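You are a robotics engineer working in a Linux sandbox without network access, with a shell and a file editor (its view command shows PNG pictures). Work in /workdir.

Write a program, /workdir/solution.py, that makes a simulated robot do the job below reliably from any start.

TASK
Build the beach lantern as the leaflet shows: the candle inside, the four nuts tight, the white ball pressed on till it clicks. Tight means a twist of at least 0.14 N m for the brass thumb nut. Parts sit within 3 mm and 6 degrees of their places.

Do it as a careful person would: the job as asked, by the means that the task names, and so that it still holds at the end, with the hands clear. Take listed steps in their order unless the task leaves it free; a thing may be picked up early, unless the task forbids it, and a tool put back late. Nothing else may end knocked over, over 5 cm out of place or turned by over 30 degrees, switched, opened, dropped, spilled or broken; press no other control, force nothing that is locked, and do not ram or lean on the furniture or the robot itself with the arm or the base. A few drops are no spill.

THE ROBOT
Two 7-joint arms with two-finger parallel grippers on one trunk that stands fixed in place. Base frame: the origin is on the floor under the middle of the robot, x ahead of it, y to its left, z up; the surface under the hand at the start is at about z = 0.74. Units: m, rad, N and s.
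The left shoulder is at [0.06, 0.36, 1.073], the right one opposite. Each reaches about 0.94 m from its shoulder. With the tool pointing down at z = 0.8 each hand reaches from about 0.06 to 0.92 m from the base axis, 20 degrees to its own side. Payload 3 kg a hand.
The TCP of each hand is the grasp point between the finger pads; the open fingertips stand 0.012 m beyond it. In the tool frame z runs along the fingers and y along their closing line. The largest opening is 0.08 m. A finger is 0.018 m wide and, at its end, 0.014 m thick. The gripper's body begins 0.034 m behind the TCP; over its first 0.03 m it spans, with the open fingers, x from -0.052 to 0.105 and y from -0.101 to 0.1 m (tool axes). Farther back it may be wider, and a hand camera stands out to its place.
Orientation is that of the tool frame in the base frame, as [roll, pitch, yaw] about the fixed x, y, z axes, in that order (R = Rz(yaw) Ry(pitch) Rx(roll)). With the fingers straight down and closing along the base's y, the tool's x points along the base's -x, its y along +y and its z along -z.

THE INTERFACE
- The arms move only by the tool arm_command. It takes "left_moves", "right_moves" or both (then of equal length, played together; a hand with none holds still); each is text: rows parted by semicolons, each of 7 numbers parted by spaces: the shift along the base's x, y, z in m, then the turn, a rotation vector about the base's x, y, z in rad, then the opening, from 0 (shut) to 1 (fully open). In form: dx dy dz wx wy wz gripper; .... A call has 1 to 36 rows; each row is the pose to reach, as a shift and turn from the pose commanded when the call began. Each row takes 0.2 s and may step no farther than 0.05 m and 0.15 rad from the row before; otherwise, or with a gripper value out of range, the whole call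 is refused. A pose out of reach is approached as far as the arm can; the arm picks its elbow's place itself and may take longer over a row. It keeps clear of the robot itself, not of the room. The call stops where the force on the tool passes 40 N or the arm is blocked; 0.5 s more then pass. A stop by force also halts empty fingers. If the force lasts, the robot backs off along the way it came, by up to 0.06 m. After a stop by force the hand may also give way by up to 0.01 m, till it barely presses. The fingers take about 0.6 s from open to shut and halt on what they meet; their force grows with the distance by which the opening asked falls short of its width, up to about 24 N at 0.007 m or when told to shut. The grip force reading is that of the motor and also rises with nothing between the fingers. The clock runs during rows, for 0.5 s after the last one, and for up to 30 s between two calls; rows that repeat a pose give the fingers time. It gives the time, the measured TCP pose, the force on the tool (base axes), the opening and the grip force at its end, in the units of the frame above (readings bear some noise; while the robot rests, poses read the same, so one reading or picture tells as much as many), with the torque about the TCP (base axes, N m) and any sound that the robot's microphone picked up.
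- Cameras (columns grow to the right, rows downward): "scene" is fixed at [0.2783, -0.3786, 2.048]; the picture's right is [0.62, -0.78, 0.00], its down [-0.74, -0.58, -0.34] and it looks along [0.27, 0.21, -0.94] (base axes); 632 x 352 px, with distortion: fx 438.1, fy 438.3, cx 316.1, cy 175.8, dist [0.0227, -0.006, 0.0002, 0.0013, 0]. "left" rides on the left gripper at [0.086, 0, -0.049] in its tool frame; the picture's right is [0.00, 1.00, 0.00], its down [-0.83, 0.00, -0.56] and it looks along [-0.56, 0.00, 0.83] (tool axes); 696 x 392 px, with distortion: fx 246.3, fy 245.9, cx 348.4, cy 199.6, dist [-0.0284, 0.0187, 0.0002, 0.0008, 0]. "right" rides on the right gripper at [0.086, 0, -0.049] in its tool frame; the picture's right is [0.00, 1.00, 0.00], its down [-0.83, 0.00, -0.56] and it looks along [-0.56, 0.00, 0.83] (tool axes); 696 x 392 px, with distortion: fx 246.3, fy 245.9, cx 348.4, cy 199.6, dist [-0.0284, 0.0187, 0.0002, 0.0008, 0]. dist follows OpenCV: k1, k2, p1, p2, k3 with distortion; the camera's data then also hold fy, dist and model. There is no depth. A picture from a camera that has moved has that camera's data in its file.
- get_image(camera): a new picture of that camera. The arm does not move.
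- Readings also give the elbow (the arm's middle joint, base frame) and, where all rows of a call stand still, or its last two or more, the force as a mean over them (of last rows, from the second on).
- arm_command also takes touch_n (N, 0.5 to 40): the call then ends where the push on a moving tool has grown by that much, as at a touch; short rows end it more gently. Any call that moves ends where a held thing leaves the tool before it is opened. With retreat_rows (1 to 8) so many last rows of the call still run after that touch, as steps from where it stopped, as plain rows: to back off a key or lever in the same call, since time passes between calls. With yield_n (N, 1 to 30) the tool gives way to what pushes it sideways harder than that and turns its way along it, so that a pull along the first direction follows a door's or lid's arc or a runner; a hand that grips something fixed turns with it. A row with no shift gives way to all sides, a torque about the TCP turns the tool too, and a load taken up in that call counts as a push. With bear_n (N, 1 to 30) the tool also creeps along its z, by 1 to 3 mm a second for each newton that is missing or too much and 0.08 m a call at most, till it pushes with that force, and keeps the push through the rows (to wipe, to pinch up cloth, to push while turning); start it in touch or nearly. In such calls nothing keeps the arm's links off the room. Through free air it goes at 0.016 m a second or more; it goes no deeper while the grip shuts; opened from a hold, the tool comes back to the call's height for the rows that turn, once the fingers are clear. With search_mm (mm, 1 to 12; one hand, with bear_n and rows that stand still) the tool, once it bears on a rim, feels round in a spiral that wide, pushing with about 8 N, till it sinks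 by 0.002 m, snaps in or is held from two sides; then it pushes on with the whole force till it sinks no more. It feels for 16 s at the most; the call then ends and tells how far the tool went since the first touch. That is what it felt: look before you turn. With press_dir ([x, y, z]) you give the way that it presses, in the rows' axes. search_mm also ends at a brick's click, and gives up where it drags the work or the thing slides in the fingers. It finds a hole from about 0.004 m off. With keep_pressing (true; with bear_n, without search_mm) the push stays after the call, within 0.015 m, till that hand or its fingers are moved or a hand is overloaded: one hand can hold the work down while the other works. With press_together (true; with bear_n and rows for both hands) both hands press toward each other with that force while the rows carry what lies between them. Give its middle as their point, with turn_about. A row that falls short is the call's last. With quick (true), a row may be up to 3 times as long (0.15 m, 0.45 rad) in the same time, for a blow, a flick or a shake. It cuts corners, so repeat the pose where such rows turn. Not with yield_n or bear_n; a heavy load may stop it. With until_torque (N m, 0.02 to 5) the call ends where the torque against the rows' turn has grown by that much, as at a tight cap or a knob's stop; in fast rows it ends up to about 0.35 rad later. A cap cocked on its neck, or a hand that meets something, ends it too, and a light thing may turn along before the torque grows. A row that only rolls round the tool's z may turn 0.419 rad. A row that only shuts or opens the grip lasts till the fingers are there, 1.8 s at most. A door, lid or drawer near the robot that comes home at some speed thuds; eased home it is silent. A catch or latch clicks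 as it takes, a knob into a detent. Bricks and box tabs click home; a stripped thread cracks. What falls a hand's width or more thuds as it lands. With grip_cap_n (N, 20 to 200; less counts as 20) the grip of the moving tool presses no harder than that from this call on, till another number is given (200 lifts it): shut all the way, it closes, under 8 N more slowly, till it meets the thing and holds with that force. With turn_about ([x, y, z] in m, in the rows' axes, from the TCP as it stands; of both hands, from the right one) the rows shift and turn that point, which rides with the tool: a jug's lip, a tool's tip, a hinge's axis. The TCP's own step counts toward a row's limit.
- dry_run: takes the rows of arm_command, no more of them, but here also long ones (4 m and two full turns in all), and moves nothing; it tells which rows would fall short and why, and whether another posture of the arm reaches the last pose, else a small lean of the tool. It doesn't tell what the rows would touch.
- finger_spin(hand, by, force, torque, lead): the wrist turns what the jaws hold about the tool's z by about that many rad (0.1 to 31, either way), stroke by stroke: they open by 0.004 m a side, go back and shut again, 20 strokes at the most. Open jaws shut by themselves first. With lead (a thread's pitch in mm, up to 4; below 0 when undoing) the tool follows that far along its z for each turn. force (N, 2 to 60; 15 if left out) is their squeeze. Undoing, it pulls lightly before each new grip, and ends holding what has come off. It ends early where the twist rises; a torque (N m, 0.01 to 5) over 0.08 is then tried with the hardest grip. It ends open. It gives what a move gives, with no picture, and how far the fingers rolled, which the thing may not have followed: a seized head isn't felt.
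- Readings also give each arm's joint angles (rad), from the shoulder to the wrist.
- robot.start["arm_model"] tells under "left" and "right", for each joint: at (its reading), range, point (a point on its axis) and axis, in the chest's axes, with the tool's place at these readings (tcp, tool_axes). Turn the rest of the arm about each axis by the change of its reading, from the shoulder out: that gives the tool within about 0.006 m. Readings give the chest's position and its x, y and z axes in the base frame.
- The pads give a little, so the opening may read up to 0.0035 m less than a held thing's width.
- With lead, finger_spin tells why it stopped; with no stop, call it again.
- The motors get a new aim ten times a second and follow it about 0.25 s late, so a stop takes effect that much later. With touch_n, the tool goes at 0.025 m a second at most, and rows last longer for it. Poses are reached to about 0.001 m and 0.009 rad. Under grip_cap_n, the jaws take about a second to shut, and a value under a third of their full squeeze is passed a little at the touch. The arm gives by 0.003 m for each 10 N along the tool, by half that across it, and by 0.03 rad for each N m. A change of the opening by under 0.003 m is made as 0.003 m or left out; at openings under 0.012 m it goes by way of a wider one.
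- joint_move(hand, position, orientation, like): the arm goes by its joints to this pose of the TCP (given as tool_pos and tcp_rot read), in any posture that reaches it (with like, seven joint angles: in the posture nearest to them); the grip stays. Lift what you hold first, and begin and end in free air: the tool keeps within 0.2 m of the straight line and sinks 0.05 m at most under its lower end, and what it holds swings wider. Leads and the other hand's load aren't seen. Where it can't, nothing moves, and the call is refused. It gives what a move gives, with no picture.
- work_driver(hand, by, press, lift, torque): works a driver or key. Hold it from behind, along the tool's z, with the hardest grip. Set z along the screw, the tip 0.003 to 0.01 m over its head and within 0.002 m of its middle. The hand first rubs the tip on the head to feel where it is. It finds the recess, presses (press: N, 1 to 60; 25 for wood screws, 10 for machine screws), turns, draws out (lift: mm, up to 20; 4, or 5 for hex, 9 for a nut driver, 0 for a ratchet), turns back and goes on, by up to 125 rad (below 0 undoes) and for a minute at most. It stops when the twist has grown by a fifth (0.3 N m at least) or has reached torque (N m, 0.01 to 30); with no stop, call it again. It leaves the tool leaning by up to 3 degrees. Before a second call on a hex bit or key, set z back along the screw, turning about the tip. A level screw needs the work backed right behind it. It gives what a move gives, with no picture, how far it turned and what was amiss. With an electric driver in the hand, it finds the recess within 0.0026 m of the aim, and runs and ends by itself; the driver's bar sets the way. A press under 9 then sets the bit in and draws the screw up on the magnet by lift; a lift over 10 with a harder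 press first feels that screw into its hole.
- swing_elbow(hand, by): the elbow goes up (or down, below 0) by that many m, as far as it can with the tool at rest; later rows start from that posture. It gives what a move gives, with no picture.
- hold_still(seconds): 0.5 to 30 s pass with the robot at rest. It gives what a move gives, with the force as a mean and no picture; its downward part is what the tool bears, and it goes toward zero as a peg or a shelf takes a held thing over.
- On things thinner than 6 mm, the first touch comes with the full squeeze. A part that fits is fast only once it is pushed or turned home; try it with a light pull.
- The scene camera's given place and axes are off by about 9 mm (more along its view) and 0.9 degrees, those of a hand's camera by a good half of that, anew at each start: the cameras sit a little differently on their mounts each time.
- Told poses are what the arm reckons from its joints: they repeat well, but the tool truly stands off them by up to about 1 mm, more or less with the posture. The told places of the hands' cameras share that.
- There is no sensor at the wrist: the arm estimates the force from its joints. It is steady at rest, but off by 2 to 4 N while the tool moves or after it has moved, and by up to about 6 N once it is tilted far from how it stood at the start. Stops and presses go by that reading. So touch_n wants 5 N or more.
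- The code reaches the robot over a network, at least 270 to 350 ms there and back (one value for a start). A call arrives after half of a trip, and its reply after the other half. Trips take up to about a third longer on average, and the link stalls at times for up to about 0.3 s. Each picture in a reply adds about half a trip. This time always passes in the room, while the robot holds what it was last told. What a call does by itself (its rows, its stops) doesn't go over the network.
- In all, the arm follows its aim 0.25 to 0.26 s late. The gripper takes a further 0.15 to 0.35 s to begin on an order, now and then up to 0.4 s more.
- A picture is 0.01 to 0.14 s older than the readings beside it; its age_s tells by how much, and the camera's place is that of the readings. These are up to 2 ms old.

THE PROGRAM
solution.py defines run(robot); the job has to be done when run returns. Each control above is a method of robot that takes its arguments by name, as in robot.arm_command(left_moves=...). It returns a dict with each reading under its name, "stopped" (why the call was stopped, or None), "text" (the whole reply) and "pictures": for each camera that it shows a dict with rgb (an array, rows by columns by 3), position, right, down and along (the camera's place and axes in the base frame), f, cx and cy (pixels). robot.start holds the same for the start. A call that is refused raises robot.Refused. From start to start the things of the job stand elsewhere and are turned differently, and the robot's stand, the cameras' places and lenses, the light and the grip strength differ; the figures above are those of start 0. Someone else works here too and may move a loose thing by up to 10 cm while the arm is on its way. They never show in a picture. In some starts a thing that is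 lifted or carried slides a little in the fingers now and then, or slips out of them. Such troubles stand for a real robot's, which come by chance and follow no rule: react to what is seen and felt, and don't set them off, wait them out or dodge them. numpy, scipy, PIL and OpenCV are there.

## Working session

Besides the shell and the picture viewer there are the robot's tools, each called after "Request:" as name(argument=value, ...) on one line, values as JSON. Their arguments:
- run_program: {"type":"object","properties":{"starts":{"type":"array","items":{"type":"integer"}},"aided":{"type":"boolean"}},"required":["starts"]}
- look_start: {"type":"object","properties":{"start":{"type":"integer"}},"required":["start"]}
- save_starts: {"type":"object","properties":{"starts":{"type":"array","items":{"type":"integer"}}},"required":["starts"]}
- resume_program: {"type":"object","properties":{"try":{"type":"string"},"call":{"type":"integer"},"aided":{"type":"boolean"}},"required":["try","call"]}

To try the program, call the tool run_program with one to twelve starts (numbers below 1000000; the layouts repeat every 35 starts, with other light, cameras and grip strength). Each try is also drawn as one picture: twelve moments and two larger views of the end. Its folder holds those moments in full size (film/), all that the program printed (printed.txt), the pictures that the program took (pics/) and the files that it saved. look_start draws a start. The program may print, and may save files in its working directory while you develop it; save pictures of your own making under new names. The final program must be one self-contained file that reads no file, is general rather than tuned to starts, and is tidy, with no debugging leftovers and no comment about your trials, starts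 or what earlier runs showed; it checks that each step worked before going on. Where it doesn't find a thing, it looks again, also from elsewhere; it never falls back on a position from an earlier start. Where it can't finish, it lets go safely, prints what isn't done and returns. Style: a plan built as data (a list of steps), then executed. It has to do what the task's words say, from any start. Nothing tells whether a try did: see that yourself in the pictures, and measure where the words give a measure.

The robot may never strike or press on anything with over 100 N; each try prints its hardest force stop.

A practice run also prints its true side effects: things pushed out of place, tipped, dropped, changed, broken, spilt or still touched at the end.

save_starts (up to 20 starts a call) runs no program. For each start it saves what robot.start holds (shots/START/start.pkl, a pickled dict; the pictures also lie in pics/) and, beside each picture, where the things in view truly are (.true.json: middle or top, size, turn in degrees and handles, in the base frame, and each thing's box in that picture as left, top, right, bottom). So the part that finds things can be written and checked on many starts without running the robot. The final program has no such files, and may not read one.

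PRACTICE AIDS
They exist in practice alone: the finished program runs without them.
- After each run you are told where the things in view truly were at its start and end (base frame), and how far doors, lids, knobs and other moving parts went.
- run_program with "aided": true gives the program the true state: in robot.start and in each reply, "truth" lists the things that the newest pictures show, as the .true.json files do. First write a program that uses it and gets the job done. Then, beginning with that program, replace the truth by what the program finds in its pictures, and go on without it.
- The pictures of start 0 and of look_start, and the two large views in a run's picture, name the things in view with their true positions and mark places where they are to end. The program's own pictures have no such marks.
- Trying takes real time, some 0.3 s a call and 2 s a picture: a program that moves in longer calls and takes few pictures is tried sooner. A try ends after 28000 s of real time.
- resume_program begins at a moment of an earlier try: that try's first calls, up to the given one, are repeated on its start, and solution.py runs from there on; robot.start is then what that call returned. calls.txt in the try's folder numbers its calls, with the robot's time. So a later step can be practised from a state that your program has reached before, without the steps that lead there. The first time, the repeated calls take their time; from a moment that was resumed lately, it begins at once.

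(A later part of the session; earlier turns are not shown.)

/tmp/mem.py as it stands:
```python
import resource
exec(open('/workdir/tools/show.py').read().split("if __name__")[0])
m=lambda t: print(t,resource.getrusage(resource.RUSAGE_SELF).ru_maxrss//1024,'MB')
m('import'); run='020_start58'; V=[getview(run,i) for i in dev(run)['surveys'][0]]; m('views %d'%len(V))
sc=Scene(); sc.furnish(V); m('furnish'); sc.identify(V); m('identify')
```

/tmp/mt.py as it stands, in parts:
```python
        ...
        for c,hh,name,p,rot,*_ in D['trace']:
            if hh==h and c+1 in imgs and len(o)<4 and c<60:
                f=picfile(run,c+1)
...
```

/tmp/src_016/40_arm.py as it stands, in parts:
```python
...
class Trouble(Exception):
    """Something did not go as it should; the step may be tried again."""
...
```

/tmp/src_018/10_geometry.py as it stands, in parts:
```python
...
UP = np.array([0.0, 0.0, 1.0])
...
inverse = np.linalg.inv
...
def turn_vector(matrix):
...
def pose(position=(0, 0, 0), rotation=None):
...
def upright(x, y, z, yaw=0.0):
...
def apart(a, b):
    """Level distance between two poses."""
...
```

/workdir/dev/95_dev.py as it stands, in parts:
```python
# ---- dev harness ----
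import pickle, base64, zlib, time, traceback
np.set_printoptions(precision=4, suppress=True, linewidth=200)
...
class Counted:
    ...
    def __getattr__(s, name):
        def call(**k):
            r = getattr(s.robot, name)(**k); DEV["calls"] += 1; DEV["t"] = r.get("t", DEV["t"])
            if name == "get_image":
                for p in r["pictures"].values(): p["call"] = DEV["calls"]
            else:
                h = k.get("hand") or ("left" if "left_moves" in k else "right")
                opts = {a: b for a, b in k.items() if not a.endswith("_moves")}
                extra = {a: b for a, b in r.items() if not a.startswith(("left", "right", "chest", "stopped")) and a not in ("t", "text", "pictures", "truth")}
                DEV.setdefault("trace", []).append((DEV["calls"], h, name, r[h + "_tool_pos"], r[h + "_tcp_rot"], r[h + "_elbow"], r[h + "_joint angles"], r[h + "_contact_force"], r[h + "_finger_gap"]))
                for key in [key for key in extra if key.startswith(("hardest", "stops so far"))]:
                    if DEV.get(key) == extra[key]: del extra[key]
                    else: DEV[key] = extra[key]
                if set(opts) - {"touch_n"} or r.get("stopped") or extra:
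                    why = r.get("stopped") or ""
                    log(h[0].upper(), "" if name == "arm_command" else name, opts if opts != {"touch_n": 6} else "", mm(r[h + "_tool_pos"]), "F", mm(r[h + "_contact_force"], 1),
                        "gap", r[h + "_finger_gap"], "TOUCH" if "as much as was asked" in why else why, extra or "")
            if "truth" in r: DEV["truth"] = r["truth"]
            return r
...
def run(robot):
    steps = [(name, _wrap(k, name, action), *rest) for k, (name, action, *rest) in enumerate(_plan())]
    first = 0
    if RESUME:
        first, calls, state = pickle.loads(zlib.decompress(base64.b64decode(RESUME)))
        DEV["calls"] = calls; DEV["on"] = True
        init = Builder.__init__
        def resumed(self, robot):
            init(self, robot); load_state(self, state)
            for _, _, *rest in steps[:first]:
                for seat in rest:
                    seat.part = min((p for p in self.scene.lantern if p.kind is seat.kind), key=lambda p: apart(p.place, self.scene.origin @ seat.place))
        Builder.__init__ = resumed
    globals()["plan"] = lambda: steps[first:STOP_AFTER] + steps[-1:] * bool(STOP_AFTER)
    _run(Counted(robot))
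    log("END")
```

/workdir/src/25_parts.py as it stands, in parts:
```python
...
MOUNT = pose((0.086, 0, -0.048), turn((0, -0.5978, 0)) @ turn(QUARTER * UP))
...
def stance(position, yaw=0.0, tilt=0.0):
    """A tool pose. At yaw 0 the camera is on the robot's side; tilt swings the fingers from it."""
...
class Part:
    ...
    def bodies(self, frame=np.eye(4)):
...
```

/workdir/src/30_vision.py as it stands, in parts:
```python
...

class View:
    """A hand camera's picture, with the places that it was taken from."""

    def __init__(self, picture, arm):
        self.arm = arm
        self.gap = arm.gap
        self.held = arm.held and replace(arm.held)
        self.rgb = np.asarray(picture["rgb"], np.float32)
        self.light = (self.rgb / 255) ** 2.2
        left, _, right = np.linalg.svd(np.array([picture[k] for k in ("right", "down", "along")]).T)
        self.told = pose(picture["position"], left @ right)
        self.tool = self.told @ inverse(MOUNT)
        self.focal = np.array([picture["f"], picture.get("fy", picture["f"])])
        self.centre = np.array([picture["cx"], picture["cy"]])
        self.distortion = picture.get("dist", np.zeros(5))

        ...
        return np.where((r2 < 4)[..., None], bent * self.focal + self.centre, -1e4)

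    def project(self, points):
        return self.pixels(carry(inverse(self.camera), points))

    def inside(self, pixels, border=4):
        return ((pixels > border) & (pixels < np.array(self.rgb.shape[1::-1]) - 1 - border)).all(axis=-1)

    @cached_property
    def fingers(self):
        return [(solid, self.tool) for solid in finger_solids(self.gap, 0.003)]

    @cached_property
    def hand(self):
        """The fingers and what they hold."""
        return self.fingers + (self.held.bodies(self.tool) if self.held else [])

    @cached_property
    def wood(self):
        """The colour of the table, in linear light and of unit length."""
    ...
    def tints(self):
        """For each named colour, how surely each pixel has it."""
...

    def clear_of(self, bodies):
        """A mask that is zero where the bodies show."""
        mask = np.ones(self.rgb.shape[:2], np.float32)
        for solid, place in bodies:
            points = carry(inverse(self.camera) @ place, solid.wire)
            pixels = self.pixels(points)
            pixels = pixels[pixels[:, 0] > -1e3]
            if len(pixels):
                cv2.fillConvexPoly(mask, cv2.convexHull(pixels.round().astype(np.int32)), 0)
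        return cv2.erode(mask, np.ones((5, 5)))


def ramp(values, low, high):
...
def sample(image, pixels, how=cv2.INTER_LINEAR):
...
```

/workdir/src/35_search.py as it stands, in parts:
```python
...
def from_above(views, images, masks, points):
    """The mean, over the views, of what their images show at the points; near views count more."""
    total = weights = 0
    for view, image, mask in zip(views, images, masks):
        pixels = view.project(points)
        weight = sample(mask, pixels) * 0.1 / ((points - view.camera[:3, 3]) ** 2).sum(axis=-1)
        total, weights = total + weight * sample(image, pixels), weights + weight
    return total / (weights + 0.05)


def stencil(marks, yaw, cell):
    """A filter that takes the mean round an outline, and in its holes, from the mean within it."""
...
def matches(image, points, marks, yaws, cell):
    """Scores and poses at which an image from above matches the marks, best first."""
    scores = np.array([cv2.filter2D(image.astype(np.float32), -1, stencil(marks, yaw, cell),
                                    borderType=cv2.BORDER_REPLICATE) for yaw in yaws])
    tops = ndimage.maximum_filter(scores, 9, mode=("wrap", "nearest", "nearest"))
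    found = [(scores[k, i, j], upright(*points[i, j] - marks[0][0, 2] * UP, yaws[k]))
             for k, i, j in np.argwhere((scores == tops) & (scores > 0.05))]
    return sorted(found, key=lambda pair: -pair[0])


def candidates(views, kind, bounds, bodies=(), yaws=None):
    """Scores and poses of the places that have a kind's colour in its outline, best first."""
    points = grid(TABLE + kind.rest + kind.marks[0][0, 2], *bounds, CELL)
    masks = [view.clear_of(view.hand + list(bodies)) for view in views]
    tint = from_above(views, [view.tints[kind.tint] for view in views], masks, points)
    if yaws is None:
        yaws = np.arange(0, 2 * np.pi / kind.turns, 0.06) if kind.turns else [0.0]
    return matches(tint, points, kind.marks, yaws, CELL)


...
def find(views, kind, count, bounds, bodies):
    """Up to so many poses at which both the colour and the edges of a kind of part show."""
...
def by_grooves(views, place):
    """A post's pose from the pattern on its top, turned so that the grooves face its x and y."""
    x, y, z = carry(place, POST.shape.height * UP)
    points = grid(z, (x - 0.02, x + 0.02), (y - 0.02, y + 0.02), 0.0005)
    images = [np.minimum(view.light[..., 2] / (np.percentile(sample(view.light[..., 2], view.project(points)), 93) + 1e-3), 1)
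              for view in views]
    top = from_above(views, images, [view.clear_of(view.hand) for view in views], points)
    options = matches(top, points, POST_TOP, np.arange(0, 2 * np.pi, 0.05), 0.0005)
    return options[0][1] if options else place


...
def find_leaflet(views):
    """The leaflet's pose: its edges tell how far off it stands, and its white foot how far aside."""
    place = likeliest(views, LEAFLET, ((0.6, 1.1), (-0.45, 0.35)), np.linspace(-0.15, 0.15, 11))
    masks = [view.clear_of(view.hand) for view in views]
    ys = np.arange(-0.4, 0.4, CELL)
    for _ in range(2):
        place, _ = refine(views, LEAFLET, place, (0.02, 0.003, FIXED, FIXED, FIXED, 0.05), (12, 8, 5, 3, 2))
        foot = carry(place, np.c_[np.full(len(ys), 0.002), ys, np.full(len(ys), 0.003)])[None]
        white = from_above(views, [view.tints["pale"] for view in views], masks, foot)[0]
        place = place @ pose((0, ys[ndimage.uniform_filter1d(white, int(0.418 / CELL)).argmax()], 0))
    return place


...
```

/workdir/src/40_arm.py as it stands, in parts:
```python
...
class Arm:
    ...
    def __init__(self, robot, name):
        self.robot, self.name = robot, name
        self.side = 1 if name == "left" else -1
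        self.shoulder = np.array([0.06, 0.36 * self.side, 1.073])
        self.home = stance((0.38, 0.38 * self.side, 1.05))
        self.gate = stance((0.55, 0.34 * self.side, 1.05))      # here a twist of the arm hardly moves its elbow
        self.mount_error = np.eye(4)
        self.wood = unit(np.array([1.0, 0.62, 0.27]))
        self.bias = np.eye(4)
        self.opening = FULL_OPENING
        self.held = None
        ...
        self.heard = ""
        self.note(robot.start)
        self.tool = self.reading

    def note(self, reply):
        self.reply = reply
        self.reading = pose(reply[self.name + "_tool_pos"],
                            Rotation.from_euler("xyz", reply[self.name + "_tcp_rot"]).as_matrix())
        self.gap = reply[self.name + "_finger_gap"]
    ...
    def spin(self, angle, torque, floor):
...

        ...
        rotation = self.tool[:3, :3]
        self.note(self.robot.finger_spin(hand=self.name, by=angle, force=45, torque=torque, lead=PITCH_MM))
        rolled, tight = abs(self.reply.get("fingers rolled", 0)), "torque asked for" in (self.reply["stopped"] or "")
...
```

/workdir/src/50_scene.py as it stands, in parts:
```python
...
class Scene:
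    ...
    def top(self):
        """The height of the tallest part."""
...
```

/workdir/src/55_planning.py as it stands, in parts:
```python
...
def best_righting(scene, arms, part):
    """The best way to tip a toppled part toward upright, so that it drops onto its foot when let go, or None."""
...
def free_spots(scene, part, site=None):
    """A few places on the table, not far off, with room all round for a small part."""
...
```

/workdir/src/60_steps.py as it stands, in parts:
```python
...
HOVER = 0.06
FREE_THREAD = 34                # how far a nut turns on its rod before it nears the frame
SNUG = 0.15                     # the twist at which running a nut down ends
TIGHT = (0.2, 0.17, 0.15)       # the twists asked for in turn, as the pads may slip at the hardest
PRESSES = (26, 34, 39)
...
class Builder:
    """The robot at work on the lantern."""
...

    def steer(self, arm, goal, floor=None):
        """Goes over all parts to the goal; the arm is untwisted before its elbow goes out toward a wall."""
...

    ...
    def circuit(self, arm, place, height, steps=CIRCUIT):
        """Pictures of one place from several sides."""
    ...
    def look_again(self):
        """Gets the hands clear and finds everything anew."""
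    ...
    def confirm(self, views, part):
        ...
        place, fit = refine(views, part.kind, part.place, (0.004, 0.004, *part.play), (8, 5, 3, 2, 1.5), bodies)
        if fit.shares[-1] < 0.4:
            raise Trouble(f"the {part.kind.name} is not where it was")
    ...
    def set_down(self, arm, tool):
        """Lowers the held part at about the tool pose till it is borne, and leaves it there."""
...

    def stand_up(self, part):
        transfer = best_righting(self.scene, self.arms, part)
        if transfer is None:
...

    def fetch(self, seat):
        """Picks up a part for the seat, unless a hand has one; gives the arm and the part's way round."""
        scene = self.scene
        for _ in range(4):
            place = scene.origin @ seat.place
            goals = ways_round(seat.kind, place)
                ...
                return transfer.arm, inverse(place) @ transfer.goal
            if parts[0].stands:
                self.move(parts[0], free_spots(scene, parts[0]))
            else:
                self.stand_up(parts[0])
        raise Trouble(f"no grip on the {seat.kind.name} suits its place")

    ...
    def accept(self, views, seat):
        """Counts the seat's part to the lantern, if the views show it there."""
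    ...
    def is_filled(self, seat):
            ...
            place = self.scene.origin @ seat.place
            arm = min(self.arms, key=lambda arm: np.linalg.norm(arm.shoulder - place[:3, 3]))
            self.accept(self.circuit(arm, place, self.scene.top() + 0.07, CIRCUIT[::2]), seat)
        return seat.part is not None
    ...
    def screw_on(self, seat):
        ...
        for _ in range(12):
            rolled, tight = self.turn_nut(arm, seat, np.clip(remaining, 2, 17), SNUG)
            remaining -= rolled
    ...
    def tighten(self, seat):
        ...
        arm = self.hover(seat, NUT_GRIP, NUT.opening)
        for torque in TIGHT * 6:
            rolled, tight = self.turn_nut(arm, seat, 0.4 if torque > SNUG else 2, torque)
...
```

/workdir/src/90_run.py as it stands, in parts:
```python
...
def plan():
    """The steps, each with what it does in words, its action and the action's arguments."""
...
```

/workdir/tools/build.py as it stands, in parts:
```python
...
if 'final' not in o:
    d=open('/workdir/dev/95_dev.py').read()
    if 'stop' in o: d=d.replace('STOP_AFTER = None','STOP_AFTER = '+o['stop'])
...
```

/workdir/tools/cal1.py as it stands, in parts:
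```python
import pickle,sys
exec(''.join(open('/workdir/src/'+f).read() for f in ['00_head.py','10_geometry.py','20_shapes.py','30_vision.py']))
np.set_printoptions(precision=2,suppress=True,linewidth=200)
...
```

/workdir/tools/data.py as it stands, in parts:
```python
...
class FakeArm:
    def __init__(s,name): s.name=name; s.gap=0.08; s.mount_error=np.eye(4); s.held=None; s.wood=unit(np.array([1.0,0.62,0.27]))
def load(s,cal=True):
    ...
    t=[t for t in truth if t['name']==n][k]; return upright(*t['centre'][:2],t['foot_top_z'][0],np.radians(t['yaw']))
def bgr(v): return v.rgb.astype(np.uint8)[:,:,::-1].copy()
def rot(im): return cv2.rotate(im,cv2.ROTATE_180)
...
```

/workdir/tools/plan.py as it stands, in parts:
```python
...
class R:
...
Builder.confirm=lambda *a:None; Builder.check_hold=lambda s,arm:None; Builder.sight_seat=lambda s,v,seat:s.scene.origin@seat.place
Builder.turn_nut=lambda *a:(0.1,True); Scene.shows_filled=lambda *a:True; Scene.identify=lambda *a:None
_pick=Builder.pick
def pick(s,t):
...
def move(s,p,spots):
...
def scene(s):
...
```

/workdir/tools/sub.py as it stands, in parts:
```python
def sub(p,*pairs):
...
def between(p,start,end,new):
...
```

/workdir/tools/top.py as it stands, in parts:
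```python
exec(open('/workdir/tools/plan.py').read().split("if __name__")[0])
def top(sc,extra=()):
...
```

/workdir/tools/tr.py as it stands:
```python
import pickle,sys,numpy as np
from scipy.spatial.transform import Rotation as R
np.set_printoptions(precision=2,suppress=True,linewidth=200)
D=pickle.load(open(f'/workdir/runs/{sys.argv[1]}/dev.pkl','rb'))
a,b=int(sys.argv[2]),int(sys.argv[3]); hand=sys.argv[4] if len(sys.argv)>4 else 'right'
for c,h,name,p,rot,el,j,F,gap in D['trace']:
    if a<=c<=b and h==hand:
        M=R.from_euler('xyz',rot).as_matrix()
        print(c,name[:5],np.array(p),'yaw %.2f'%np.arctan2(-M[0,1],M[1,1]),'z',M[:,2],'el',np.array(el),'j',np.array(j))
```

```bash
cd /workdir; for r in 020_start58 020_start53; do echo == $r; grep -aE "STEP|RAISED|PROUD|FILLED|spin|heard|FOUND" runs/$r/log.txt | sed "s/finger_spin {'hand': '[a-z]*', //; s/'force': 45, //; s/, 'lead': 0.8}//; s/the twist at the wrist rose to the torque asked for/TIGHT/; s/np.float64//; s/ F [^ ]* gap [^ ]*//; s/'fingers rolled'/r/; s/'strokes'/s/; s/FILLED \([a-z ]*\) True/OK/" | awk '{ if ($3=="STEP") printf "\n%s %s S%s:", $1,$2,$4; else { $1="";$2=""; printf "%s;", $0 } }' | sed 's/ f[0-9]* OK/ OK/g; s/\[[0-9. ]*\] [0-9]* d/d/g' | cut -c1-520; echo; done
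```

```text
== 020_start58

[0 0] S0:  FOUND base:626,-113 rame:726,-312 post:624,27 post:623,177 post:624,77 post:623,127 pane:742,89 pane:737,138 pane:733,189 pane:729,240 hood:729,-453 ndle:461,-195 cup:605,-274 nut:473,104 nut:474,-418 nut:779,-247 nut:517,7 ball:623,-398;
[50 87] S1:
[73 144] S2:  PROUD cup -0.7;  OK 0.91 d 0,-1.2,0.3;
[94 193] S3:  PROUD candle 0.1;  OK 0.80 d 0,-1.5,0.2;
[116 243] S4:  PROUD post 0.4;  OK 0.88 d 0.3,-0.1,0.1;
[140 298] S5:  PROUD post -0.9;  OK 0.86 d 0.5,0.7,-0.9;
[162 345] S6:  PROUD post -0.9;  OK 0.84 d 0.6,-0.1,-0.4;
[185 396] S7:  PROUD post 0.1;  OK 0.86 d 0.9,-0.2,0;
[212 462] S8:  PROUD pane -0.4;  OK 1.00 d 1,-0.1,-0.2;
[236 519] S9:  PROUD pane -1.0;  OK 1.00 d 0,-0.2,-0.1;
[257 566] S10:  PROUD pane -0.3;  OK 1.00 d 0.6,-0.1,-0.3;
[278 613] S11:  PROUD pane -1.2;  OK 1.00 d 0,-0.2,-0.1;
[299 660] S12:  PROUD top frame 0.1;  OK 0.81 d -0.1,0.4,0.5;
[323 711] S13:  RAISED Trouble('the nut is not where it was');  FOUND hood:729,-453 nut:474,-418 nut:473,103 nut:780,-249 nut:478,224 ball:622,-398;
[349 778] S13:  PROUD nut 5.0;  R 'by': np.int64(17), 'torque': 0.15 432.7,25.3,887 {r: 17.0, s: 7};  R 'by': (17.0), 'torque': 0.15 430.9,26.3,884.9 {r: 17.0, s: 7};  R 'by': (2.0), 'torque': 0.15 431.3,26.1,885.5 {r: 2.007, s: 2};  R 'by': (2.0), 'torque': 0.15 430.7,26.6,885.4 TIGHT {r: 1.414, s: 3};  OK 0.56 d 0.3,0.3,0.4;
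[384 996] S14:  PROUD nut 5.8;  L 'by': np.int64(17), 'torque': 0.15 512,-81.2,889.1 {r: 17.0, s: 7};  L 'by': (17.0), 'torque': 0.15 510.8,-82.6,886.6 {r: 17.0, s: 7};  L 'by': (2.0), 'torque': 0.15 510.4,-82.8,886.4 {r: 2.007, s: 2};  L 'by': (2.0), 'torque': 0.15 509.9,-82.4,886.1 TIGHT {r: 1.414, s: 3};  OK 0.71 d -0.5,0.1,0.7;
[421 1221] S15:  PROUD nut 4.9;  L 'by': np.int64(17), 'torque': 0.15 415.9,-68.4,888.2 {r: 17.0, s: 7};  L 'by': (17.0), 'torque': 0.15 411.6,-67.1,885 {r: 17.0, s: 7};  L 'by': (2.0), 'torque': 0.15 411.6,-67,884.2 {r: 2.007, s: 2};  L 'by': (2.0), 'torque': 0.15 411.2,-66.8,885 {r: 2.007, s: 2};  L 'by': (2.0), 'torque': 0.15 411.6,-66.7,885 TIGHT {r: 0.035, s: 2};  OK 0.61 d 0.7,-0.9,0.2;
[461 1451] S16:  PROUD nut 5.7;  R 'by': np.int64(17), 'torque': 0.15 522.5,6,888.9 {r: 17.0, s: 7};  R 'by': (17.0), 'torque': 0.15 522.9,6,886.6 {r: 17.0, s: 7};  R 'by': (2.0), 'torque': 0.15 522.9,6.3,886.5 {r: 2.007, s: 2};  R 'by': (2.0), 'torque': 0.15 523.3,6.3,886.1 TIGHT {r: 1.414, s: 3};  OK 0.71 d 0,-0.1,0.5;
[499 1676] S17:  L 'by': 0.4, 'torque': 0.2 431.2,25.3,884.5 TIGHT {r: 0.157, s: 2};
[511 1715] S18:  L 'by': 0.4, 'torque': 0.2 504,-85.7,885 TIGHT {r: 0.14, s: 2};
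[521 1745] S19:  L 'by': 0.4, 'torque': 0.2 412.3,-65.8,885 TIGHT {r: 0.14, s: 2};
[531 1776] S20:  L 'by': 0.4, 'torque': 0.2 525.4,6.5,885.1 TIGHT {r: 0.017, s: 2};
[541 1804] S21:  PROUD hood 1.3;  OK 0.69 d 0.9,-0.1,1.1;
[564 1852] S22:  PROUD ball 1.2;  OK 0.97 d 0.6,0.7,0.7;
[585 1893] S23:  L {'touch_n': 26} 469.6,-29.4,941.8 TOUCH {'heard': 'snap'};
[593 1919] S24:

== 020_start53

[0 0] S0:  FOUND base:704,-87 rame:778,-237 post:669,265 post:653,117 post:663,216 post:659,166 pane:805,143 pane:811,92 pane:799,192 pane:793,243 hood:911,-377 ndle:661,-332 cup:517,-238 nut:776,29 nut:861,-7 nut:637,54 nut:728,-308 ball:565,-114;
[47 85] S1:
[60 120] S2:  PROUD cup 0.0;  OK 0.91 d 0.2,-0.7,0.3;
[81 169] S3:  PROUD candle 0.1;  OK 0.79 d -1.4,-1.6,0.3;
[104 221] S4:  PROUD post 0.8;  OK 0.97 d -0.7,0.9,0.6;
[128 278] S5:  PROUD post 0.7;  OK 0.95 d 0.9,0.8,0.3;
[152 334] S6:  RAISED Trouble('the left hand was stopped on its way');  FOUND rame:778,-237 post:669,266 post:664,215 pane:812,92 pane:799,192 pane:805,143 pane:793,242 hood:912,-377 nut:775,28 nut:860,-7 nut:727,-309 nut:637,54 ball:567,-113;
[185 409] S6:  PROUD post 0.8;  OK 0.91 d 0.5,0.2,0.5;
[208 472] S7:  PROUD post 0.8;  OK 0.89 d 0.1,0.2,0.7;
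[230 524] S8:  PROUD pane 1.3;  OK 1.00 d 0.9,0.7,0.2;
[251 572] S9:  PROUD pane 1.3;  OK 0.79 d 0.5,-0.7,0.4;
[272 622] S10:  PROUD pane 1.0;  OK 0.94 d 0.2,0.1,0;
[293 672] S11:  PROUD pane 1.0;  OK 1.00 d 0.3,-0.4,0.2;
[314 721] S12:  PROUD top frame -0.1;  OK 0.65 d 0,-0.1,0.2;
[336 777] S13:  PROUD nut 5.9;  L 'by': np.int64(17), 'torque': 0.15 423.2,10.8,887.4 {r: 17.0, s: 7};  L 'by': (17.0), 'torque': 0.15 420.6,12.9,885.2 {r: 17.0, s: 7};  L 'by': (2.0), 'torque': 0.15 420.3,13.6,885.7 {r: 2.007, s: 2};  L 'by': (2.0), 'torque': 0.15 420.4,13.6,885.6 TIGHT {r: 1.414, s: 3};  OK 0.63 d 0,-0.6,0.9;
[374 1006] S14:  PROUD nut 5.0;  R 'by': np.int64(17), 'torque': 0.15 551.5,-13.1,887.2 {r: 17.0, s: 7};  R 'by': (17.0), 'torque': 0.15 552.9,-17,883.8 {r: 17.0, s: 7};  R 'by': (2.0), 'torque': 0.15 553.2,-16.9,885.6 {r: 2.007, s: 2};  R 'by': (2.0), 'torque': 0.15 553.8,-17.7,884.8 TIGHT {r: 1.414, s: 3};  OK 0.63 d 0.7,0.3,1.2;
[423 1265] S15:  RAISED Trouble('the nut is not where it was');  FOUND hood:912,-377 nut:860,-7 nut:728,-309 ball:566,-114;
[454 1346] S15:  PROUD nut 5.3;  R 'by': np.int64(17), 'torque': 0.15 471.5,-65.6,888.9 {r: 17.0, s: 7};  R 'by': (17.0), 'torque': 0.15 471.5,-66.1,887.5 {r: 17.0, s: 7};  R 'by': (2.0), 'torque': 0.15 471.4,-65.8,886.6 {r: 2.007, s: 3};  R 'by': (2.0), 'torque': 0.15 471.3,-65.9,886.3 TIGHT {r: 1.117, s: 3};  OK 0.69 d 0.4,0.1,1.1;
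[489 1564] S16:  PROUD nut 5.3;  R 'by': np.int64(17), 'torque': 0.15 507.1,62.6,888.9 {r: 17.0, s: 7};  R 'by': (17.0), 'torque': 0.15 508.5,63.1,884.8 {r: 17.0, s: 7};  R 'by': (2.0), 'torque': 0.15 508.5,63.4,885.2 {r: 2.007, s: 2};  R 'by': (2.0), 'torque': 0.15 508.2,63.8,885.7 TIGHT {r: 1.414, s: 3};  OK 0.65 d 0.6,0.7,0.4;
[535 1818] S17:  L 'by': 0.4, 'torque': 0.2 424.1,17.5,884 TIGHT {r: 0.227, s: 2};
[547 1861] S18:  L 'by': 0.4, 'torque': 0.2 552.1,-19.5,884.3 {r: 0.401, s: 1};  L 'by': 0.4, 'torque': 0.17 552.3,-19.8,884.6 {r: 0.401, s: 1};  L 'by': 2, 'torque': 0.15 552.9,-19.3,884.8 TIGHT {r: 0.017, s: 2};
[565 1910] S19:  L 'by': 0.4, 'torque': 0.2 469.3,-65.4,885.2 TIGHT {r: 0.017, s: 2};
[575 1942] S20:  L 'by': 0.4, 'torque': 0.2 507.1,60.8,884.8 TIGHT {r: 0.244, s: 2};
[586 1981] S21:  R {} 648,-142.7,959.6 stopped in row 12 (right hand): the held thing left the tool; the commanded pose is now the measured one {'heard': 'thud'};  RAISED Trouble('the right hand was stopped on its way');  FOUND hood:854,-191 ball:565,-115;
[621 2069] S21:  PROUD hood 0.8;  OK 0.72 d 0.7,0.1,0.5;
[641 2112] S22:  PROUD ball 0.9;  OK 0.97 d 0.7,0,0.7;
[664 2160] S23:  L {'touch_n': 26} 490.8,-2.4,942 TOUCH {'heard': 'snap'};
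[673 2189] S24:
```

```bash
cd /workdir; sed -i '/^for s in range(35)/,+2d; s/for run in (.*/for run in ("016_start29",):/; s/len(o)<4 and c<60/len(o)<14/' /tmp/mt.py; python3 /tmp/mt.py | cut -c1-700; grep -a -v "joint_move" runs/016_start29/log.txt | cut -c1-170 | head -8; python3 tools/tr.py 016_start29 1 36 right | cut -c1-170
```

```text
016_start29 left ['[ 0.1 -0.6 -0.8] [0.1 0.  0.1]', '[ 0.3 -0.5 -0.6] [ 0.1 -0.   0.1]', '[-0.  -0.7 -0.9] [0. 0. 0.]', '[ 0.1 -0.5 -0.5] [0.1 0.  0.1]', '[-0.1 -0.5 -1. ] [0.  0.  0.1]', '[ 0.2 -0.6 -0.8] [0.1 0.  0. ]', '[ 0.2 -0.5 -0.5] [0.  0.  0.1]', '[ 0.1 -1.2 -0.5] [-0.1  0.   0.1]', '[-0.2 -0.8 -0.7] [-0.   0.   0.1]', '[-0.1 -0.7 -0.4] [0.  0.1 0.1]', '[-0.  -0.3 -0.8] [0.1 0.1 0. ]', '[ 0.2 -0.8 -1. ] [-0. -0. -0.]', '[-0.2 -0.6 -0.7] [-0.1  0.1  0.1]', '[ 0.  -0.7 -0.5] [-0. -0.  0.]']
016_start29 right ['[0.4 0.6 0.6] [-0.1  0.1  0. ]', '[0.4 1.  0.9] [-0.  -0.   0.1]', '[0.2 0.7 0.7] [ 0.1  0.1 -0. ]', '[-0.   1.1  0.6] [0.  0.1 0. ]', '[0.5 0.8 1. ] [-0. -0.  0.]', '[1.7 0.8 0.6] [ 0.   0.  -0.1]', '[0.3 0.3 0.7] [-0.1  0.   0. ]', '[0.1 1.2 0.7] [ 0. -0.  0.]', '[0.5 1.1 0.5] [ 0.1  0.  -0. ]', '[0.1 1.1 0.3] [ 0.   0.1 -0. ]', '[0.6 0.7 0.6] [-0. -0. -0.]', '[1.7 0.7 0.9] [ 0.  0. -0.]', '[0.4 0.4 0.6] [-0.1  0.1 -0. ]', '[0.6 1.2 1.2] [ 0.  -0.   0.1]']
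[0 0] STEP 0 look over the table
[25 39] RAISED Trouble('the right hand fell short')
[25 39] STEP 0 look over the table
[50 78] RAISED Trouble('the right hand fell short')
[50 78] STEP 0 look over the table
[75 117] RAISED Trouble('the right hand fell short')
[75 117] STEP 0 look over the table
[100 157] RAISED Trouble('the right hand fell short')
1 arm_c [ 0.38 -0.38  1.05] yaw 0.00 z [ 0.  0. -1.] el [-0.08 -0.33  1.36] j [-0.16 -0.72  0.1   2.78  0.07  1.08 -0.13]
13 arm_c [ 0.38 -0.17  1.05] yaw 0.00 z [ 0. -0. -1.] el [-0.05 -0.33  1.38] j [ 0.07 -0.58  0.45  2.64  0.28  1.05  0.3 ]
15 arm_c [ 0.68 -0.17  1.05] yaw 0.00 z [-0. -0. -1.] el [ 0.24 -0.34  1.34] j [-0.06  0.35  0.41  1.69 -0.15  1.14  0.39]
17 arm_c [ 0.72 -0.38  1.05] yaw -0.01 z [ 0.  0. -1.] el [ 0.25 -0.39  1.34] j [-0.31  0.38  0.33  1.63 -0.13  1.16  0.05]
19 arm_c [ 0.38 -0.38  1.05] yaw 0.00 z [ 0. -0. -1.] el [-0.08 -0.3   1.36] j [-0.31 -0.74  0.24  2.78  0.18  1.09 -0.22]
21 arm_c [ 0.4  -0.32  0.93] yaw 0.11 z [ 0.01 -0.   -1.  ] el [ 0.01 -0.32  1.39] j [-0.21 -0.42  0.38  2.89  0.25  0.65 -0.17]
23 arm_c [ 0.4  -0.32  0.93] yaw -1.28 z [ 0.  0. -1.] el [ 0.01 -0.28  1.38] j [-0.45 -0.47  0.66  2.88  0.45  0.7   1.07]
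25 arm_c [ 0.35 -0.33  0.93] yaw -0.23 z [ 0.21 -0.05 -0.98] el [-0.09 -0.07  1.04] j [-0.83 -1.72  1.4   3.03  1.52  1.55 -0.48]
26 arm_c [ 0.38 -0.38  1.05] yaw -0.00 z [ 0. -0. -1.] el [ 0.03 -0.06  1.2 ] j [-1.23 -1.3   0.95  2.69  0.9   1.57 -0.87]
```

Request:
save_starts(starts=[99,75,66,47,56,70,61,67,44,60,101,102,103,104,105,106,107,108,109,110])

```text
shots/99: start.pkl, pics/000_scene.true.json, pics/000_right.true.json, pics/000_left.true.json
shots/75: start.pkl, pics/000_scene.true.json, pics/000_right.true.json, pics/000_left.true.json
shots/66: start.pkl, pics/000_scene.true.json, pics/000_right.true.json, pics/000_left.true.json
shots/47: start.pkl, pics/000_scene.true.json, pics/000_right.true.json, pics/000_left.true.json
shots/56: start.pkl, pics/000_scene.true.json, pics/000_right.true.json, pics/000_left.true.json
shots/70: start.pkl, pics/000_scene.true.json, pics/000_right.true.json, pics/000_left.true.json
shots/61: start.pkl, pics/000_scene.true.json, pics/000_right.true.json, pics/000_left.true.json
shots/67: start.pkl, pics/000_scene.true.json, pics/000_right.true.json, pics/000_left.true.json
shots/44: start.pkl, pics/000_scene.true.json, pics/000_right.true.json, pics/000_left.true.json
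shots/60: start.pkl, pics/000_scene.true.json, pics/000_right.true.json, pics/000_left.true.json
shots/101: start.pkl, pics/000_scene.true.json, pics/000_right.true.json, pics/000_left.true.json
shots/102: start.pkl, pics/000_scene.true.json, pics/000_right.true.json, pics/000_left.true.json
shots/103: start.pkl, pics/000_scene.true.json, pics/000_right.true.json, pics/000_left.true.json
shots/104: start.pkl, pics/000_scene.true.json, pics/000_right.true.json, pics/000_left.true.json
shots/105: start.pkl, pics/000_scene.true.json, pics/000_right.true.json, pics/000_left.true.json
shots/106: start.pkl, pics/000_scene.true.json, pics/000_right.true.json, pics/000_left.true.json
shots/107: start.pkl, pics/000_scene.true.json, pics/000_right.true.json, pics/000_left.true.json
shots/108: start.pkl, pics/000_scene.true.json, pics/000_right.true.json, pics/000_left.true.json
shots/109: start.pkl, pics/000_scene.true.json, pics/000_right.true.json, pics/000_left.true.json
shots/110: start.pkl, pics/000_scene.true.json, pics/000_right.true.json, pics/000_left.true.json
```

```bash
cd /workdir; cat > tools/mounts.py <<'E'
exec(open('/workdir/tools/data.py').read())
for s in sorted(int(d) for d in os.listdir('/workdir/shots') if int(d)>=int(sys.argv[1])):
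    st=pickle.load(open(f'/workdir/shots/{s}/start.pkl','rb')); o=[]
    for h in ('left','right'):
        c=st['pictures'][h]; T=pose(st[h+'_tool_pos'],Rotation.from_euler('xyz',st[h+'_tcp_rot']).as_matrix())
        u,_,v=np.linalg.svd(np.array([c[k] for k in ("right","down","along")]).T)
        D=inverse(T@MOUNT)@pose(c['position'],u@v)
        o.append('%s %.1f f%.0f %s'%((D[:3,3]*1e3).round(1),np.degrees(np.linalg.norm(turn_vector(D[:3,:3]))),c['f'],c['rgb'].shape[1]))
    print(s,*o,np.array(st['chest position']),sep=' | ')
E
python3 tools/mounts.py 35
```

```text
44 | [-0.2  0.4 -0.1] 0.1 f246 696 | [ 1.   0.5 -0. ] 0.1 f246 696 | [ 0.    -0.     1.073]
47 | [-0.5  0.4 -0.8] 0.1 f246 696 | [0.4 0.6 0.3] 0.1 f246 696 | [-0.     0.     1.073]
56 | [-0.4  0.1 -0.8] 0.1 f246 696 | [0.6 1.  0.5] 0.2 f246 696 | [0.    0.    1.073]
60 | [-0.5  0.1 -0.4] 0.1 f246 696 | [1.  0.2 0.5] 0.1 f246 696 | [ 0.    -0.     1.073]
61 | [-0.5  0.1 -0.7] 0.1 f246 696 | [0.3 0.9 0.7] 0.2 f246 696 | [ 0.    -0.     1.073]
66 | [-0.3  0.  -0.7] 0.0 f246 696 | [0.5 0.8 0.6] 0.0 f246 696 | [-0.    -0.     1.073]
67 | [-0.6  0.4 -0.7] 0.0 f246 696 | [0.8 0.3 0.2] 0.1 f246 696 | [-0.    -0.     1.073]
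70 | [ 0.6  0.1 -0.5] 0.1 f246 696 | [-0.6 -0.1 -0.1] 0.1 f246 696 | [-0.     0.     1.073]
75 | [ 0.5 -0.2 -1. ] 0.1 f246 696 | [-0.4  0.3  0.6] 0.1 f246 696 | [0.    0.    1.073]
99 | [-0.8  0.3 -0.4] 0.1 f246 696 | [0.8 0.1 8.4] 0.2 f246 696 | [-0.    -0.     1.073]
101 | [-0.3  0.6 -0.5] 0.1 f246 696 | [ 0.7  0.1 -0.3] 0.1 f246 696 | [-0.    -0.     1.073]
102 | [ 0.   0.9 -0. ] 0.1 f246 696 | [ 0.1 -0.7 -0.7] 0.1 f246 696 | [0.    0.    1.073]
103 | [ 0.1 -0.2 -0.8] 0.1 f246 696 | [-0.3  0.7  0.2] 0.1 f246 696 | [0.    0.    1.073]
104 | [ 0.2  0.3 -0.6] 0.1 f246 696 | [-1.2 -0.2  0.1] 0.1 f246 696 | [ 0.    -0.     1.073]
105 | [-0.4  0.1 -0.8] 0.1 f246 696 | [0.5 0.5 0.7] 0.2 f246 696 | [0.    0.    1.073]
106 | [-0.2  0.3 -0.6] 0.1 f246 696 | [0.9 0.4 0.1] 0.1 f246 696 | [-0.     0.     1.073]
107 | [-0.  -0.2 -0.8] 0.1 f246 696 | [0.1 0.8 0.4] 0.1 f246 696 | [ 0.    -0.     1.073]
108 | [-0.1  0.1 -0.7] 0.1 f246 696 | [0.  0.6 0.3] 0.1 f246 696 | [-0.     0.     1.073]
109 | [ 0.5  0.1 -0.7] 0.1 f246 696 | [-1.1  0.3  0.2] 0.1 f246 696 | [ 0.    -0.     1.073]
110 | [ 0.7  0.1 -0.7] 0.0 f246 696 | [-1.  -0.3  0.1] 0.1 f246 696 | [ 0.    -0.     1.073]
```

```bash
cd /workdir; f(){ awk -v a=$2 -v b=$3 '{c=substr($1,2)+0} c>=a&&c<=b' runs/$1/log.txt | grep -av -E "joint_move|finger_spin|lantern|guide" | cut -c1-150; }; f 020_start58 323 327; echo; f 020_start58 461 486; echo; f 020_start53 152 163; echo; f 020_start53 386 404; f 020_start53 423 433;  echo; f 020_start53 454 468; f 020_start53 489 512;
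```

```text
[323 711] f104 FILLED top frame True 0.81 [0.85 0.78] 209 d -0.1,0.4,0.5
[323 711] STEP 13 screw nut 1 on
[326 722] f105 nut 418.5,206.9,740.1 y15.0 d2.9 sh 0.24 9
[326 722] RAISED Trouble('the nut is not where it was')

[461 1451] f340 FILLED nut True 0.61 [0.68 0.55] 38 d 0.7,-0.9,0.2
[461 1451] STEP 16 screw nut 4 on
[466 1467] f341 nut 779.7,-248.2,740.4 y0.0 d0.9 sh 0.86 30
[468 1471] f342 nut 779.7,-248.3,740.7 y0.0 d0.1 sh 0.76 58
[473 1483] f343 held nut d -0.4,-0.2,-0.3 0,0,0 gap 0.0177
[475 1486] f346 held nut d 0,-0.1,-0.1 0,0,0 gap 0.0177
[477 1489] seated 522,5.7,885.2 left to go -0.7,-0.8 rot 0,0,0 
[478 1492] R   521.8,5.9,890.8 F 1.1,-0.9,1.1 gap 0.0173 TOUCH 
[479 1492] PROUD nut 5.7
[483 1560] f365 LANTERN 467.6,-30.1 y78.5

[152 334] f38 FILLED post True 0.95 [0.95 0.95] 244 d 0.9,0.8,0.3
[152 334] STEP 6 slide post 3 over its rod
[156 344] f39 post 669.2,265.2,750.3 y-96.2 d0.4 sh 0.96 138
[158 348] f40 post 668.9,265.3,750.7 y-96.1 d0.3 sh 0.94 271
[161 355] L  {} 669.7,265.6,887.2 F -0.7,0.2,-1.4 gap 0.0 stopped in row 5 (left hand): the held thing left the tool; the commanded pose is now the me
[161 355] RAISED Trouble('the left hand was stopped on its way')

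[390 1050] f185 nut 659.8,6.6,740.1 y30.0 d1.2 sh 0.78 28
[392 1054] f186 nut 659.9,6.7,740.3 y30.0 d0.1 sh 0.59 49
[397 1064] f187 held nut d -0.3,0,-0.3 0,0,0 gap 0.0175
[399 1067] f190 held nut d 0.1,0,-0.1 0,0,0 gap 0.0175
[401 1071] seated 552.1,-11.5,885.1 left to go 0.4,-0.1 rot 0,0,0 
[402 1075] R   551.3,-10.5,890.3 F 0.4,0,2.6 gap 0.0175 TOUCH 
[403 1075] PROUD nut 5.0
[423 1265] f261 FILLED nut True 0.63 [0.63 0.63] 48 d 0.7,0.3,1.2
[423 1265] STEP 15 screw nut 3 on
[425 1274] f262 nut 859.4,-7.2,739.8 y0.0 d0.4 sh 0.80 28
[427 1278] f263 nut 859.4,-7.2,739.8 y0.0 d0.1 sh 0.36 39
[427 1278] RAISED Trouble('the nut is not where it was')

[454 1346] FOUND hood:912,-377 nut:860,-7 nut:728,-309 ball:566,-114
[454 1346] STEP 15 screw nut 3 on
[456 1353] f265 nut 727.8,-308.8,740.6 y0.0 d0.2 sh 0.76 28
[458 1358] f266 nut 727.7,-309,740.9 y0.0 d0.2 sh 0.69 55
[463 1369] f267 held nut d 0.2,-0.1,0.1 0,0,0 gap 0.0179
[465 1374] f270 held nut d 0.1,0,0 0,0,0 gap 0.0179
[467 1376] seated 473.3,-65.4,885.6 left to go 0.5,0 rot 0,0,0 
[468 1380] R   472,-65.2,891.3 F -1.8,-0.4,2.9 gap 0.0179 TOUCH 
[489 1564] f285 FILLED nut True 0.69 [0.7  0.68] 52 d 0.4,0.1,1.1
[489 1564] STEP 16 screw nut 4 on
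[491 1574] f286 nut 859.2,-7.1,740.2 y-0.0 d0.5 sh 0.76 26
[493 1578] f287 nut 859.4,-7.1,740.2 y-0.0 d0.1 sh 0.54 44
[497 1591] R   714.7,-134.2,757.5 F -1,0.4,1.7 gap 0.0175 TOUCH 
[500 1596] f288 nut 722.5,-133.7,740 y-0.0 d2.5 sh 0.74 23
[502 1602] f289 nut 721.8,-133.8,740.1 y0.0 d0.7 sh 0.68 25
[504 1607] f290 nut 721.8,-133.8,740.3 y0.0 d0.0 sh 0.66 50
[509 1618] f291 held nut d 0.4,0,0.1 0,-0.1,0 gap 0.0175
[511 1621] f294 held nut d 0.1,0,-0.1 0,0,0 gap 0.0175
```

```bash
cd /workdir; awk '{c=substr($1,2)+0} c>=586&&c<=602' runs/020_start53/log.txt | cut -c1-190; python3 tools/tr.py 020_start53 586 600 right | cut -c1-120; sed -n 588,600p runs/020_start53/calls.txt | tr '\n' ';'; for r in 018_start35 018_start40 018_start64 020_start58 020_start53; do echo; echo -n "$r: "; grep -a " held " runs/$r/log.txt | awk '{split($(NF-3),d,","); if (sqrt(d[1]^2+d[2]^2+d[3]^2)>2.2) printf "%s %s %s %s; ",$1,$5,$(NF-3),$(NF-2)}'; done
```

```text
[586 1981] STEP 21 set the hood into the frame
[589 1992] f414 hood 910.5,-376.9,740.4 y0.0 d1.1 sh 0.70 113
[591 1996] f415 hood 910.5,-377,740.5 y0.0 d0.1 sh 0.63 218
[595 2009] R  {} 648,-142.7,959.6 F -1.4,-0.1,0.1 gap 0.0 stopped in row 12 (right hand): the held thing left the tool; the commanded pose is now the measured one {'heard': 'thud'}
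[595 2009] RAISED Trouble('the right hand was stopped on its way')
588 arm_c [ 0.91 -0.38  0.84] yaw -0.00 z [ 0.41  0.   -0.91] el [ 0.38 -0.36  1.14] j [-0.01  1.12 -0.01  1.04  0.04  0
590 arm_c [ 0.91 -0.38  0.8 ] yaw 0.01 z [ 0.41 -0.   -0.91] el [ 0.38 -0.36  1.11] j [-0.01  1.2  -0.01  0.99  0.03  0.
592 arm_c [ 0.91 -0.38  0.78] yaw -0.00 z [ 0.41  0.   -0.91] el [ 0.39 -0.37  1.09] j [-0.02  1.25 -0.01  0.95  0.04  0
593 arm_c [ 0.91 -0.38  0.78] yaw -0.00 z [ 0.41  0.   -0.91] el [ 0.39 -0.37  1.09] j [-0.02  1.25 -0.01  0.95  0.04  0
594 arm_c [ 0.91 -0.38  0.97] yaw -0.00 z [ 0.41  0.   -0.91] el [ 0.36 -0.36  1.2 ] j [-0.01  0.91 -0.01  1.07  0.03  0
595 arm_c [ 0.65 -0.14  0.96] yaw 0.47 z [ 0.36  0.18 -0.92] el [ 0.21 -0.32  1.36] j [ 0.15  0.25  0.2   2.21  0.02  0.
596 arm_c [ 0.65 -0.14  0.96] yaw 0.47 z [ 0.36  0.18 -0.92] el [ 0.21 -0.32  1.36] j [ 0.15  0.25  0.21  2.21  0.02  0.
597 arm_c [ 0.55 -0.34  1.05] yaw 0.00 z [ 0.  0. -1.] el [ 0.09 -0.36  1.4 ] j [ 0.01 -0.15  0.03  2.3   0.01  0.99  0.
598 arm_c [ 0.38 -0.38  1.05] yaw 0.00 z [ 0. -0. -1.] el [-0.09 -0.36  1.36] j [-0.03 -0.72 -0.03  2.78 -0.02  1.08 -0.
588 1992.3 s arm_command;589 1992.8 s get_image;590 1996.4 s arm_command;591 1997.0 s get_image;592 1999.7 s arm_command;593 2001.8 s arm_command;594 2005.1 s arm_command;595 2009.0 s arm_command;596 2010.9 s arm_command;597 2014.1 s arm_command;598 2017.2 s arm_command;599 2021.5 s arm_command;600 2022.1 s get_image;
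018_start35: 
018_start40: 
018_start64: 
020_start58: 
020_start53: [92 candle -2.1,-0.2,1.2 0.1,-0.6,0; 
```

```bash
cd /workdir; cat > /tmp/e4.py <<'E'
exec(open('/workdir/tools/sub.py').read())
sub('30_vision.py','''class View:
''','''def camera_pose(picture):
    left, _, right = np.linalg.svd(np.array([picture[k] for k in ("right", "down", "along")]).T)
    return pose(picture["position"], left @ right)


class View:
''','''        self.rgb = np.asarray(picture["rgb"], np.float32)
        self.light = (self.rgb / 255) ** 2.2
        left, _, right = np.linalg.svd(np.array([picture[k] for k in ("right", "down", "along")]).T)
        self.told = pose(picture["position"], left @ right)
        self.tool = self.told @ inverse(MOUNT)
''','''        self.light = (np.asarray(picture["rgb"], np.float32) / 255) ** 2.2
        self.told = camera_pose(picture)
        self.tool = self.told @ inverse(arm.mount)
''','self.rgb.shape[1::-1]','self.light.shape[1::-1]','np.ones(self.rgb.shape[:2], np.float32)','np.ones(self.light.shape[:2], np.uint8)')
between('30_vision.py','    @cached_property\n    def tints','    def clear_of','''    def tint(self, name):
        """How surely each pixel has the named colour."""
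        log = np.log(cv2.GaussianBlur(self.light, (0, 0), 0.7) / self.wood.astype(np.float32) + 0.003) / 2.2
        red, yellow = log[..., 0] - log[..., 1], log[..., 1] - log[..., 2]
        dark = ramp(np.median(log[..., 1]) - log[..., 1], 0.8, 1.2) * ramp(red, 0, 0.1)
        return {"blue": ramp(-yellow, 0.4, 0.6),
                "green": ramp(-red, 0.15, 0.35) * ramp(yellow - red, 0.05, 0.2) * ramp(yellow, -0.5, -0.35),
                "pale": ramp(-red - yellow, 0.08, 0.25) * ramp(red, -0.4, -0.3),
                "brass": np.maximum(ramp(yellow, 0.15, 0.5), dark),
                "copper": ramp(red, 0.15, 0.35),
                "beech": ramp(red, 0, 0.06) * ramp(-red, -0.2, -0.12)}[name]

''')
sub('35_search.py','weight = sample(mask, pixels) * 0.1','weight = sample(mask.astype(np.float32), pixels) * 0.1',
'total + weight * sample(image, pixels)','total + weight * sample(image.astype(np.float32), pixels)',
'[view.tints[kind.tint] for view in views]','(view.tint(kind.tint) for view in views)',
'[view.tints["pale"] for view in views]','(view.tint("pale") for view in views)',
'''    scores = np.array([cv2.filter2D(image.astype(np.float32), -1, stencil(marks, yaw, cell),
                                    borderType=cv2.BORDER_REPLICATE) for yaw in yaws])
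    tops = ndimage.maximum_filter(scores, 9, mode=("wrap", "nearest", "nearest"))
    found = [(scores[k, i, j], upright(*points[i, j] - marks[0][0, 2] * UP, yaws[k]))
             for k, i, j in np.argwhere((scores == tops) & (scores > 0.05))]
''','''    scores = np.empty((len(yaws), *image.shape), np.float32)
    for k, yaw in enumerate(yaws):
        scores[k] = cv2.filter2D(image.astype(np.float32), -1, stencil(marks, yaw, cell), borderType=cv2.BORDER_REPLICATE)
    found = []
    for k, yaw in enumerate(yaws):
        tops = cv2.dilate(scores.take(range(k - 4, k + 5), axis=0, mode="wrap").max(axis=0), np.ones((9, 9)))
        found += [(scores[k, i, j], upright(*points[i, j] - marks[0][0, 2] * UP, yaw))
                  for i, j in np.argwhere((scores[k] == tops) & (tops > 0.05))]
''','''    images = [np.minimum(view.light[..., 2] / (np.percentile(sample(view.light[..., 2], view.project(points)), 93) + 1e-3), 1)
              for view in views]
''','''    blues = [view.light[..., 2] for view in views]
    images = (np.minimum(blue / (np.percentile(sample(blue, view.project(points)), 93) + 1e-3), 1)
              for blue, view in zip(blues, views))
''')
sub('40_arm.py','''        self.tool = self.reading

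''','''        self.tool = self.reading
        # Small differences from the usual mount are only the readings' noise.
        offset = (inverse(self.reading @ MOUNT) @ camera_pose(robot.start["pictures"][name]))[:3, 3]
        self.mount = MOUNT @ pose(offset * (np.abs(offset) > 0.0025))

''','by=angle,','by=float(angle),')
sub('60_steps.py','FREE_THREAD = 34 ','FREE_THREAD = 36 ','np.clip(remaining, 2, 17)','np.clip(remaining, 2.4, 18)',
'TIGHT = (0.2, 0.17, 0.15)       # the twists asked for in turn, as the pads may slip at the hardest','TIGHT = (0.2, 0.18, 0.2, 0.17, SNUG)    # the twists asked for in turn, as the pads may slip at the hardest',
'TIGHT * 6','TIGHT * 4','if fit.shares[-1] < 0.4:','if fit.shares[-1] < (0.4 if len(views) == 1 else 0.3):',
'''    def stand_up(self, part):
        transfer''','''    def stand_up(self, part):
        transfer''')
sub('60_steps.py','''            if parts[0].stands:
                self.move(parts[0], free_spots(scene, parts[0]))
            else:
                self.stand_up(parts[0])
''','''            if parts[0].stands:
                self.move(parts[0], free_spots(scene, parts[0]))
            else:
                self.stand_up(parts[0])
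''')
between('60_steps.py','    def stand_up(self','    def fetch(self','''    def inspect(self, part):
        """Finds a toppled part anew from close by; what it leant on may be gone."""
        x, y = part.place[:2, 3]
        views = self.circuit(self.nearer_arm(part.place), part.place, self.scene.top() + 0.05)
        places = find(views, part.kind, 1, ((x - 0.03, x + 0.03), (y - 0.03, y + 0.03)), self.scene.bodies(without=part))
        if not places:
            raise Trouble(f"the {part.kind.name} is not where it was")
        part.place = places[0]

    def stand_up(self, part):
        self.inspect(part)
        if not part.stands:
            transfer = best_righting(self.scene, self.arms, part)
            if transfer is None:
                raise Trouble(f"the toppled {part.kind.name} can't be reached")
            self.pick(transfer)
            self.set_down(transfer.arm, transfer.goal @ transfer.grip)
            self.look_again()

''')
sub('60_steps.py','''            arm = min(self.arms, key=lambda arm: np.linalg.norm(arm.shoulder - place[:3, 3]))
            self.accept(self.circuit(arm, place,''','''            self.accept(self.circuit(self.nearer_arm(place), place,''','''    def steer(self''','''    def nearer_arm(self, place):
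        return min(self.arms, key=lambda arm: apart(pose(arm.shoulder), place))

    def steer(self''','for _ in range(4):\n            place = scene.origin','for _ in range(6):\n            place = scene.origin')
sub('/workdir/tools/data.py','s.gap=0.08;','s.gap=0.08; s.mount=MOUNT;',"v.rgb.astype(np.uint8)[:,:,::-1].copy()","(v.light**(1/2.2)*255+0.5).astype(np.uint8)[:,:,::-1].copy()")
sub('/workdir/tools/plan.py',"OUT=[]\n","OUT=[]\nR.start['pictures']={h:dict(zip(('right','down','along','position'),(stance(R.start[h+'_tool_pos'])@MOUNT)[:3].T)) for h in ('left','right')}\n",
"Scene.identify=lambda *a:None","Scene.identify=lambda *a:None; Builder.inspect=lambda *a:None")
sub('/workdir/dev/95_dev.py','''opts = {a: b for a, b in k.items() if not a.endswith("_moves")}''','''opts = {a: b for a, b in k.items() if not a.endswith("_moves") and a not in ("hand", "position", "orientation", "like", "lead", "force")}''',
'''("left", "right", "chest", "stopped")''','''("left", "right", "chest", "stopped", "head")''','''    log("END")''','''    log("END", resource.getrusage(resource.RUSAGE_SELF).ru_maxrss // 1024, "MB")''','import pickle,','import resource, pickle,')
E
python3 /tmp/e4.py; python3 /tmp/mem.py; python3 tools/det3.py 020_start58 015_start5 4 13 2>&1 | sed 's/ ball \[.*fx/ fx/'
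```

```text
import 88 MB
views 19 157 MB
furnish 212 MB
identify 239 MB
020_start58 tilt 35 at [ 0.78  -0.244  0.751] fx 6 23s
015_start5 tilt 89 at [ 0.861 -0.035  0.749] fx 6 21s
4 post 1.3 y6 fx 6 18s
13 post 1.0 y4 fx 6 18s
```

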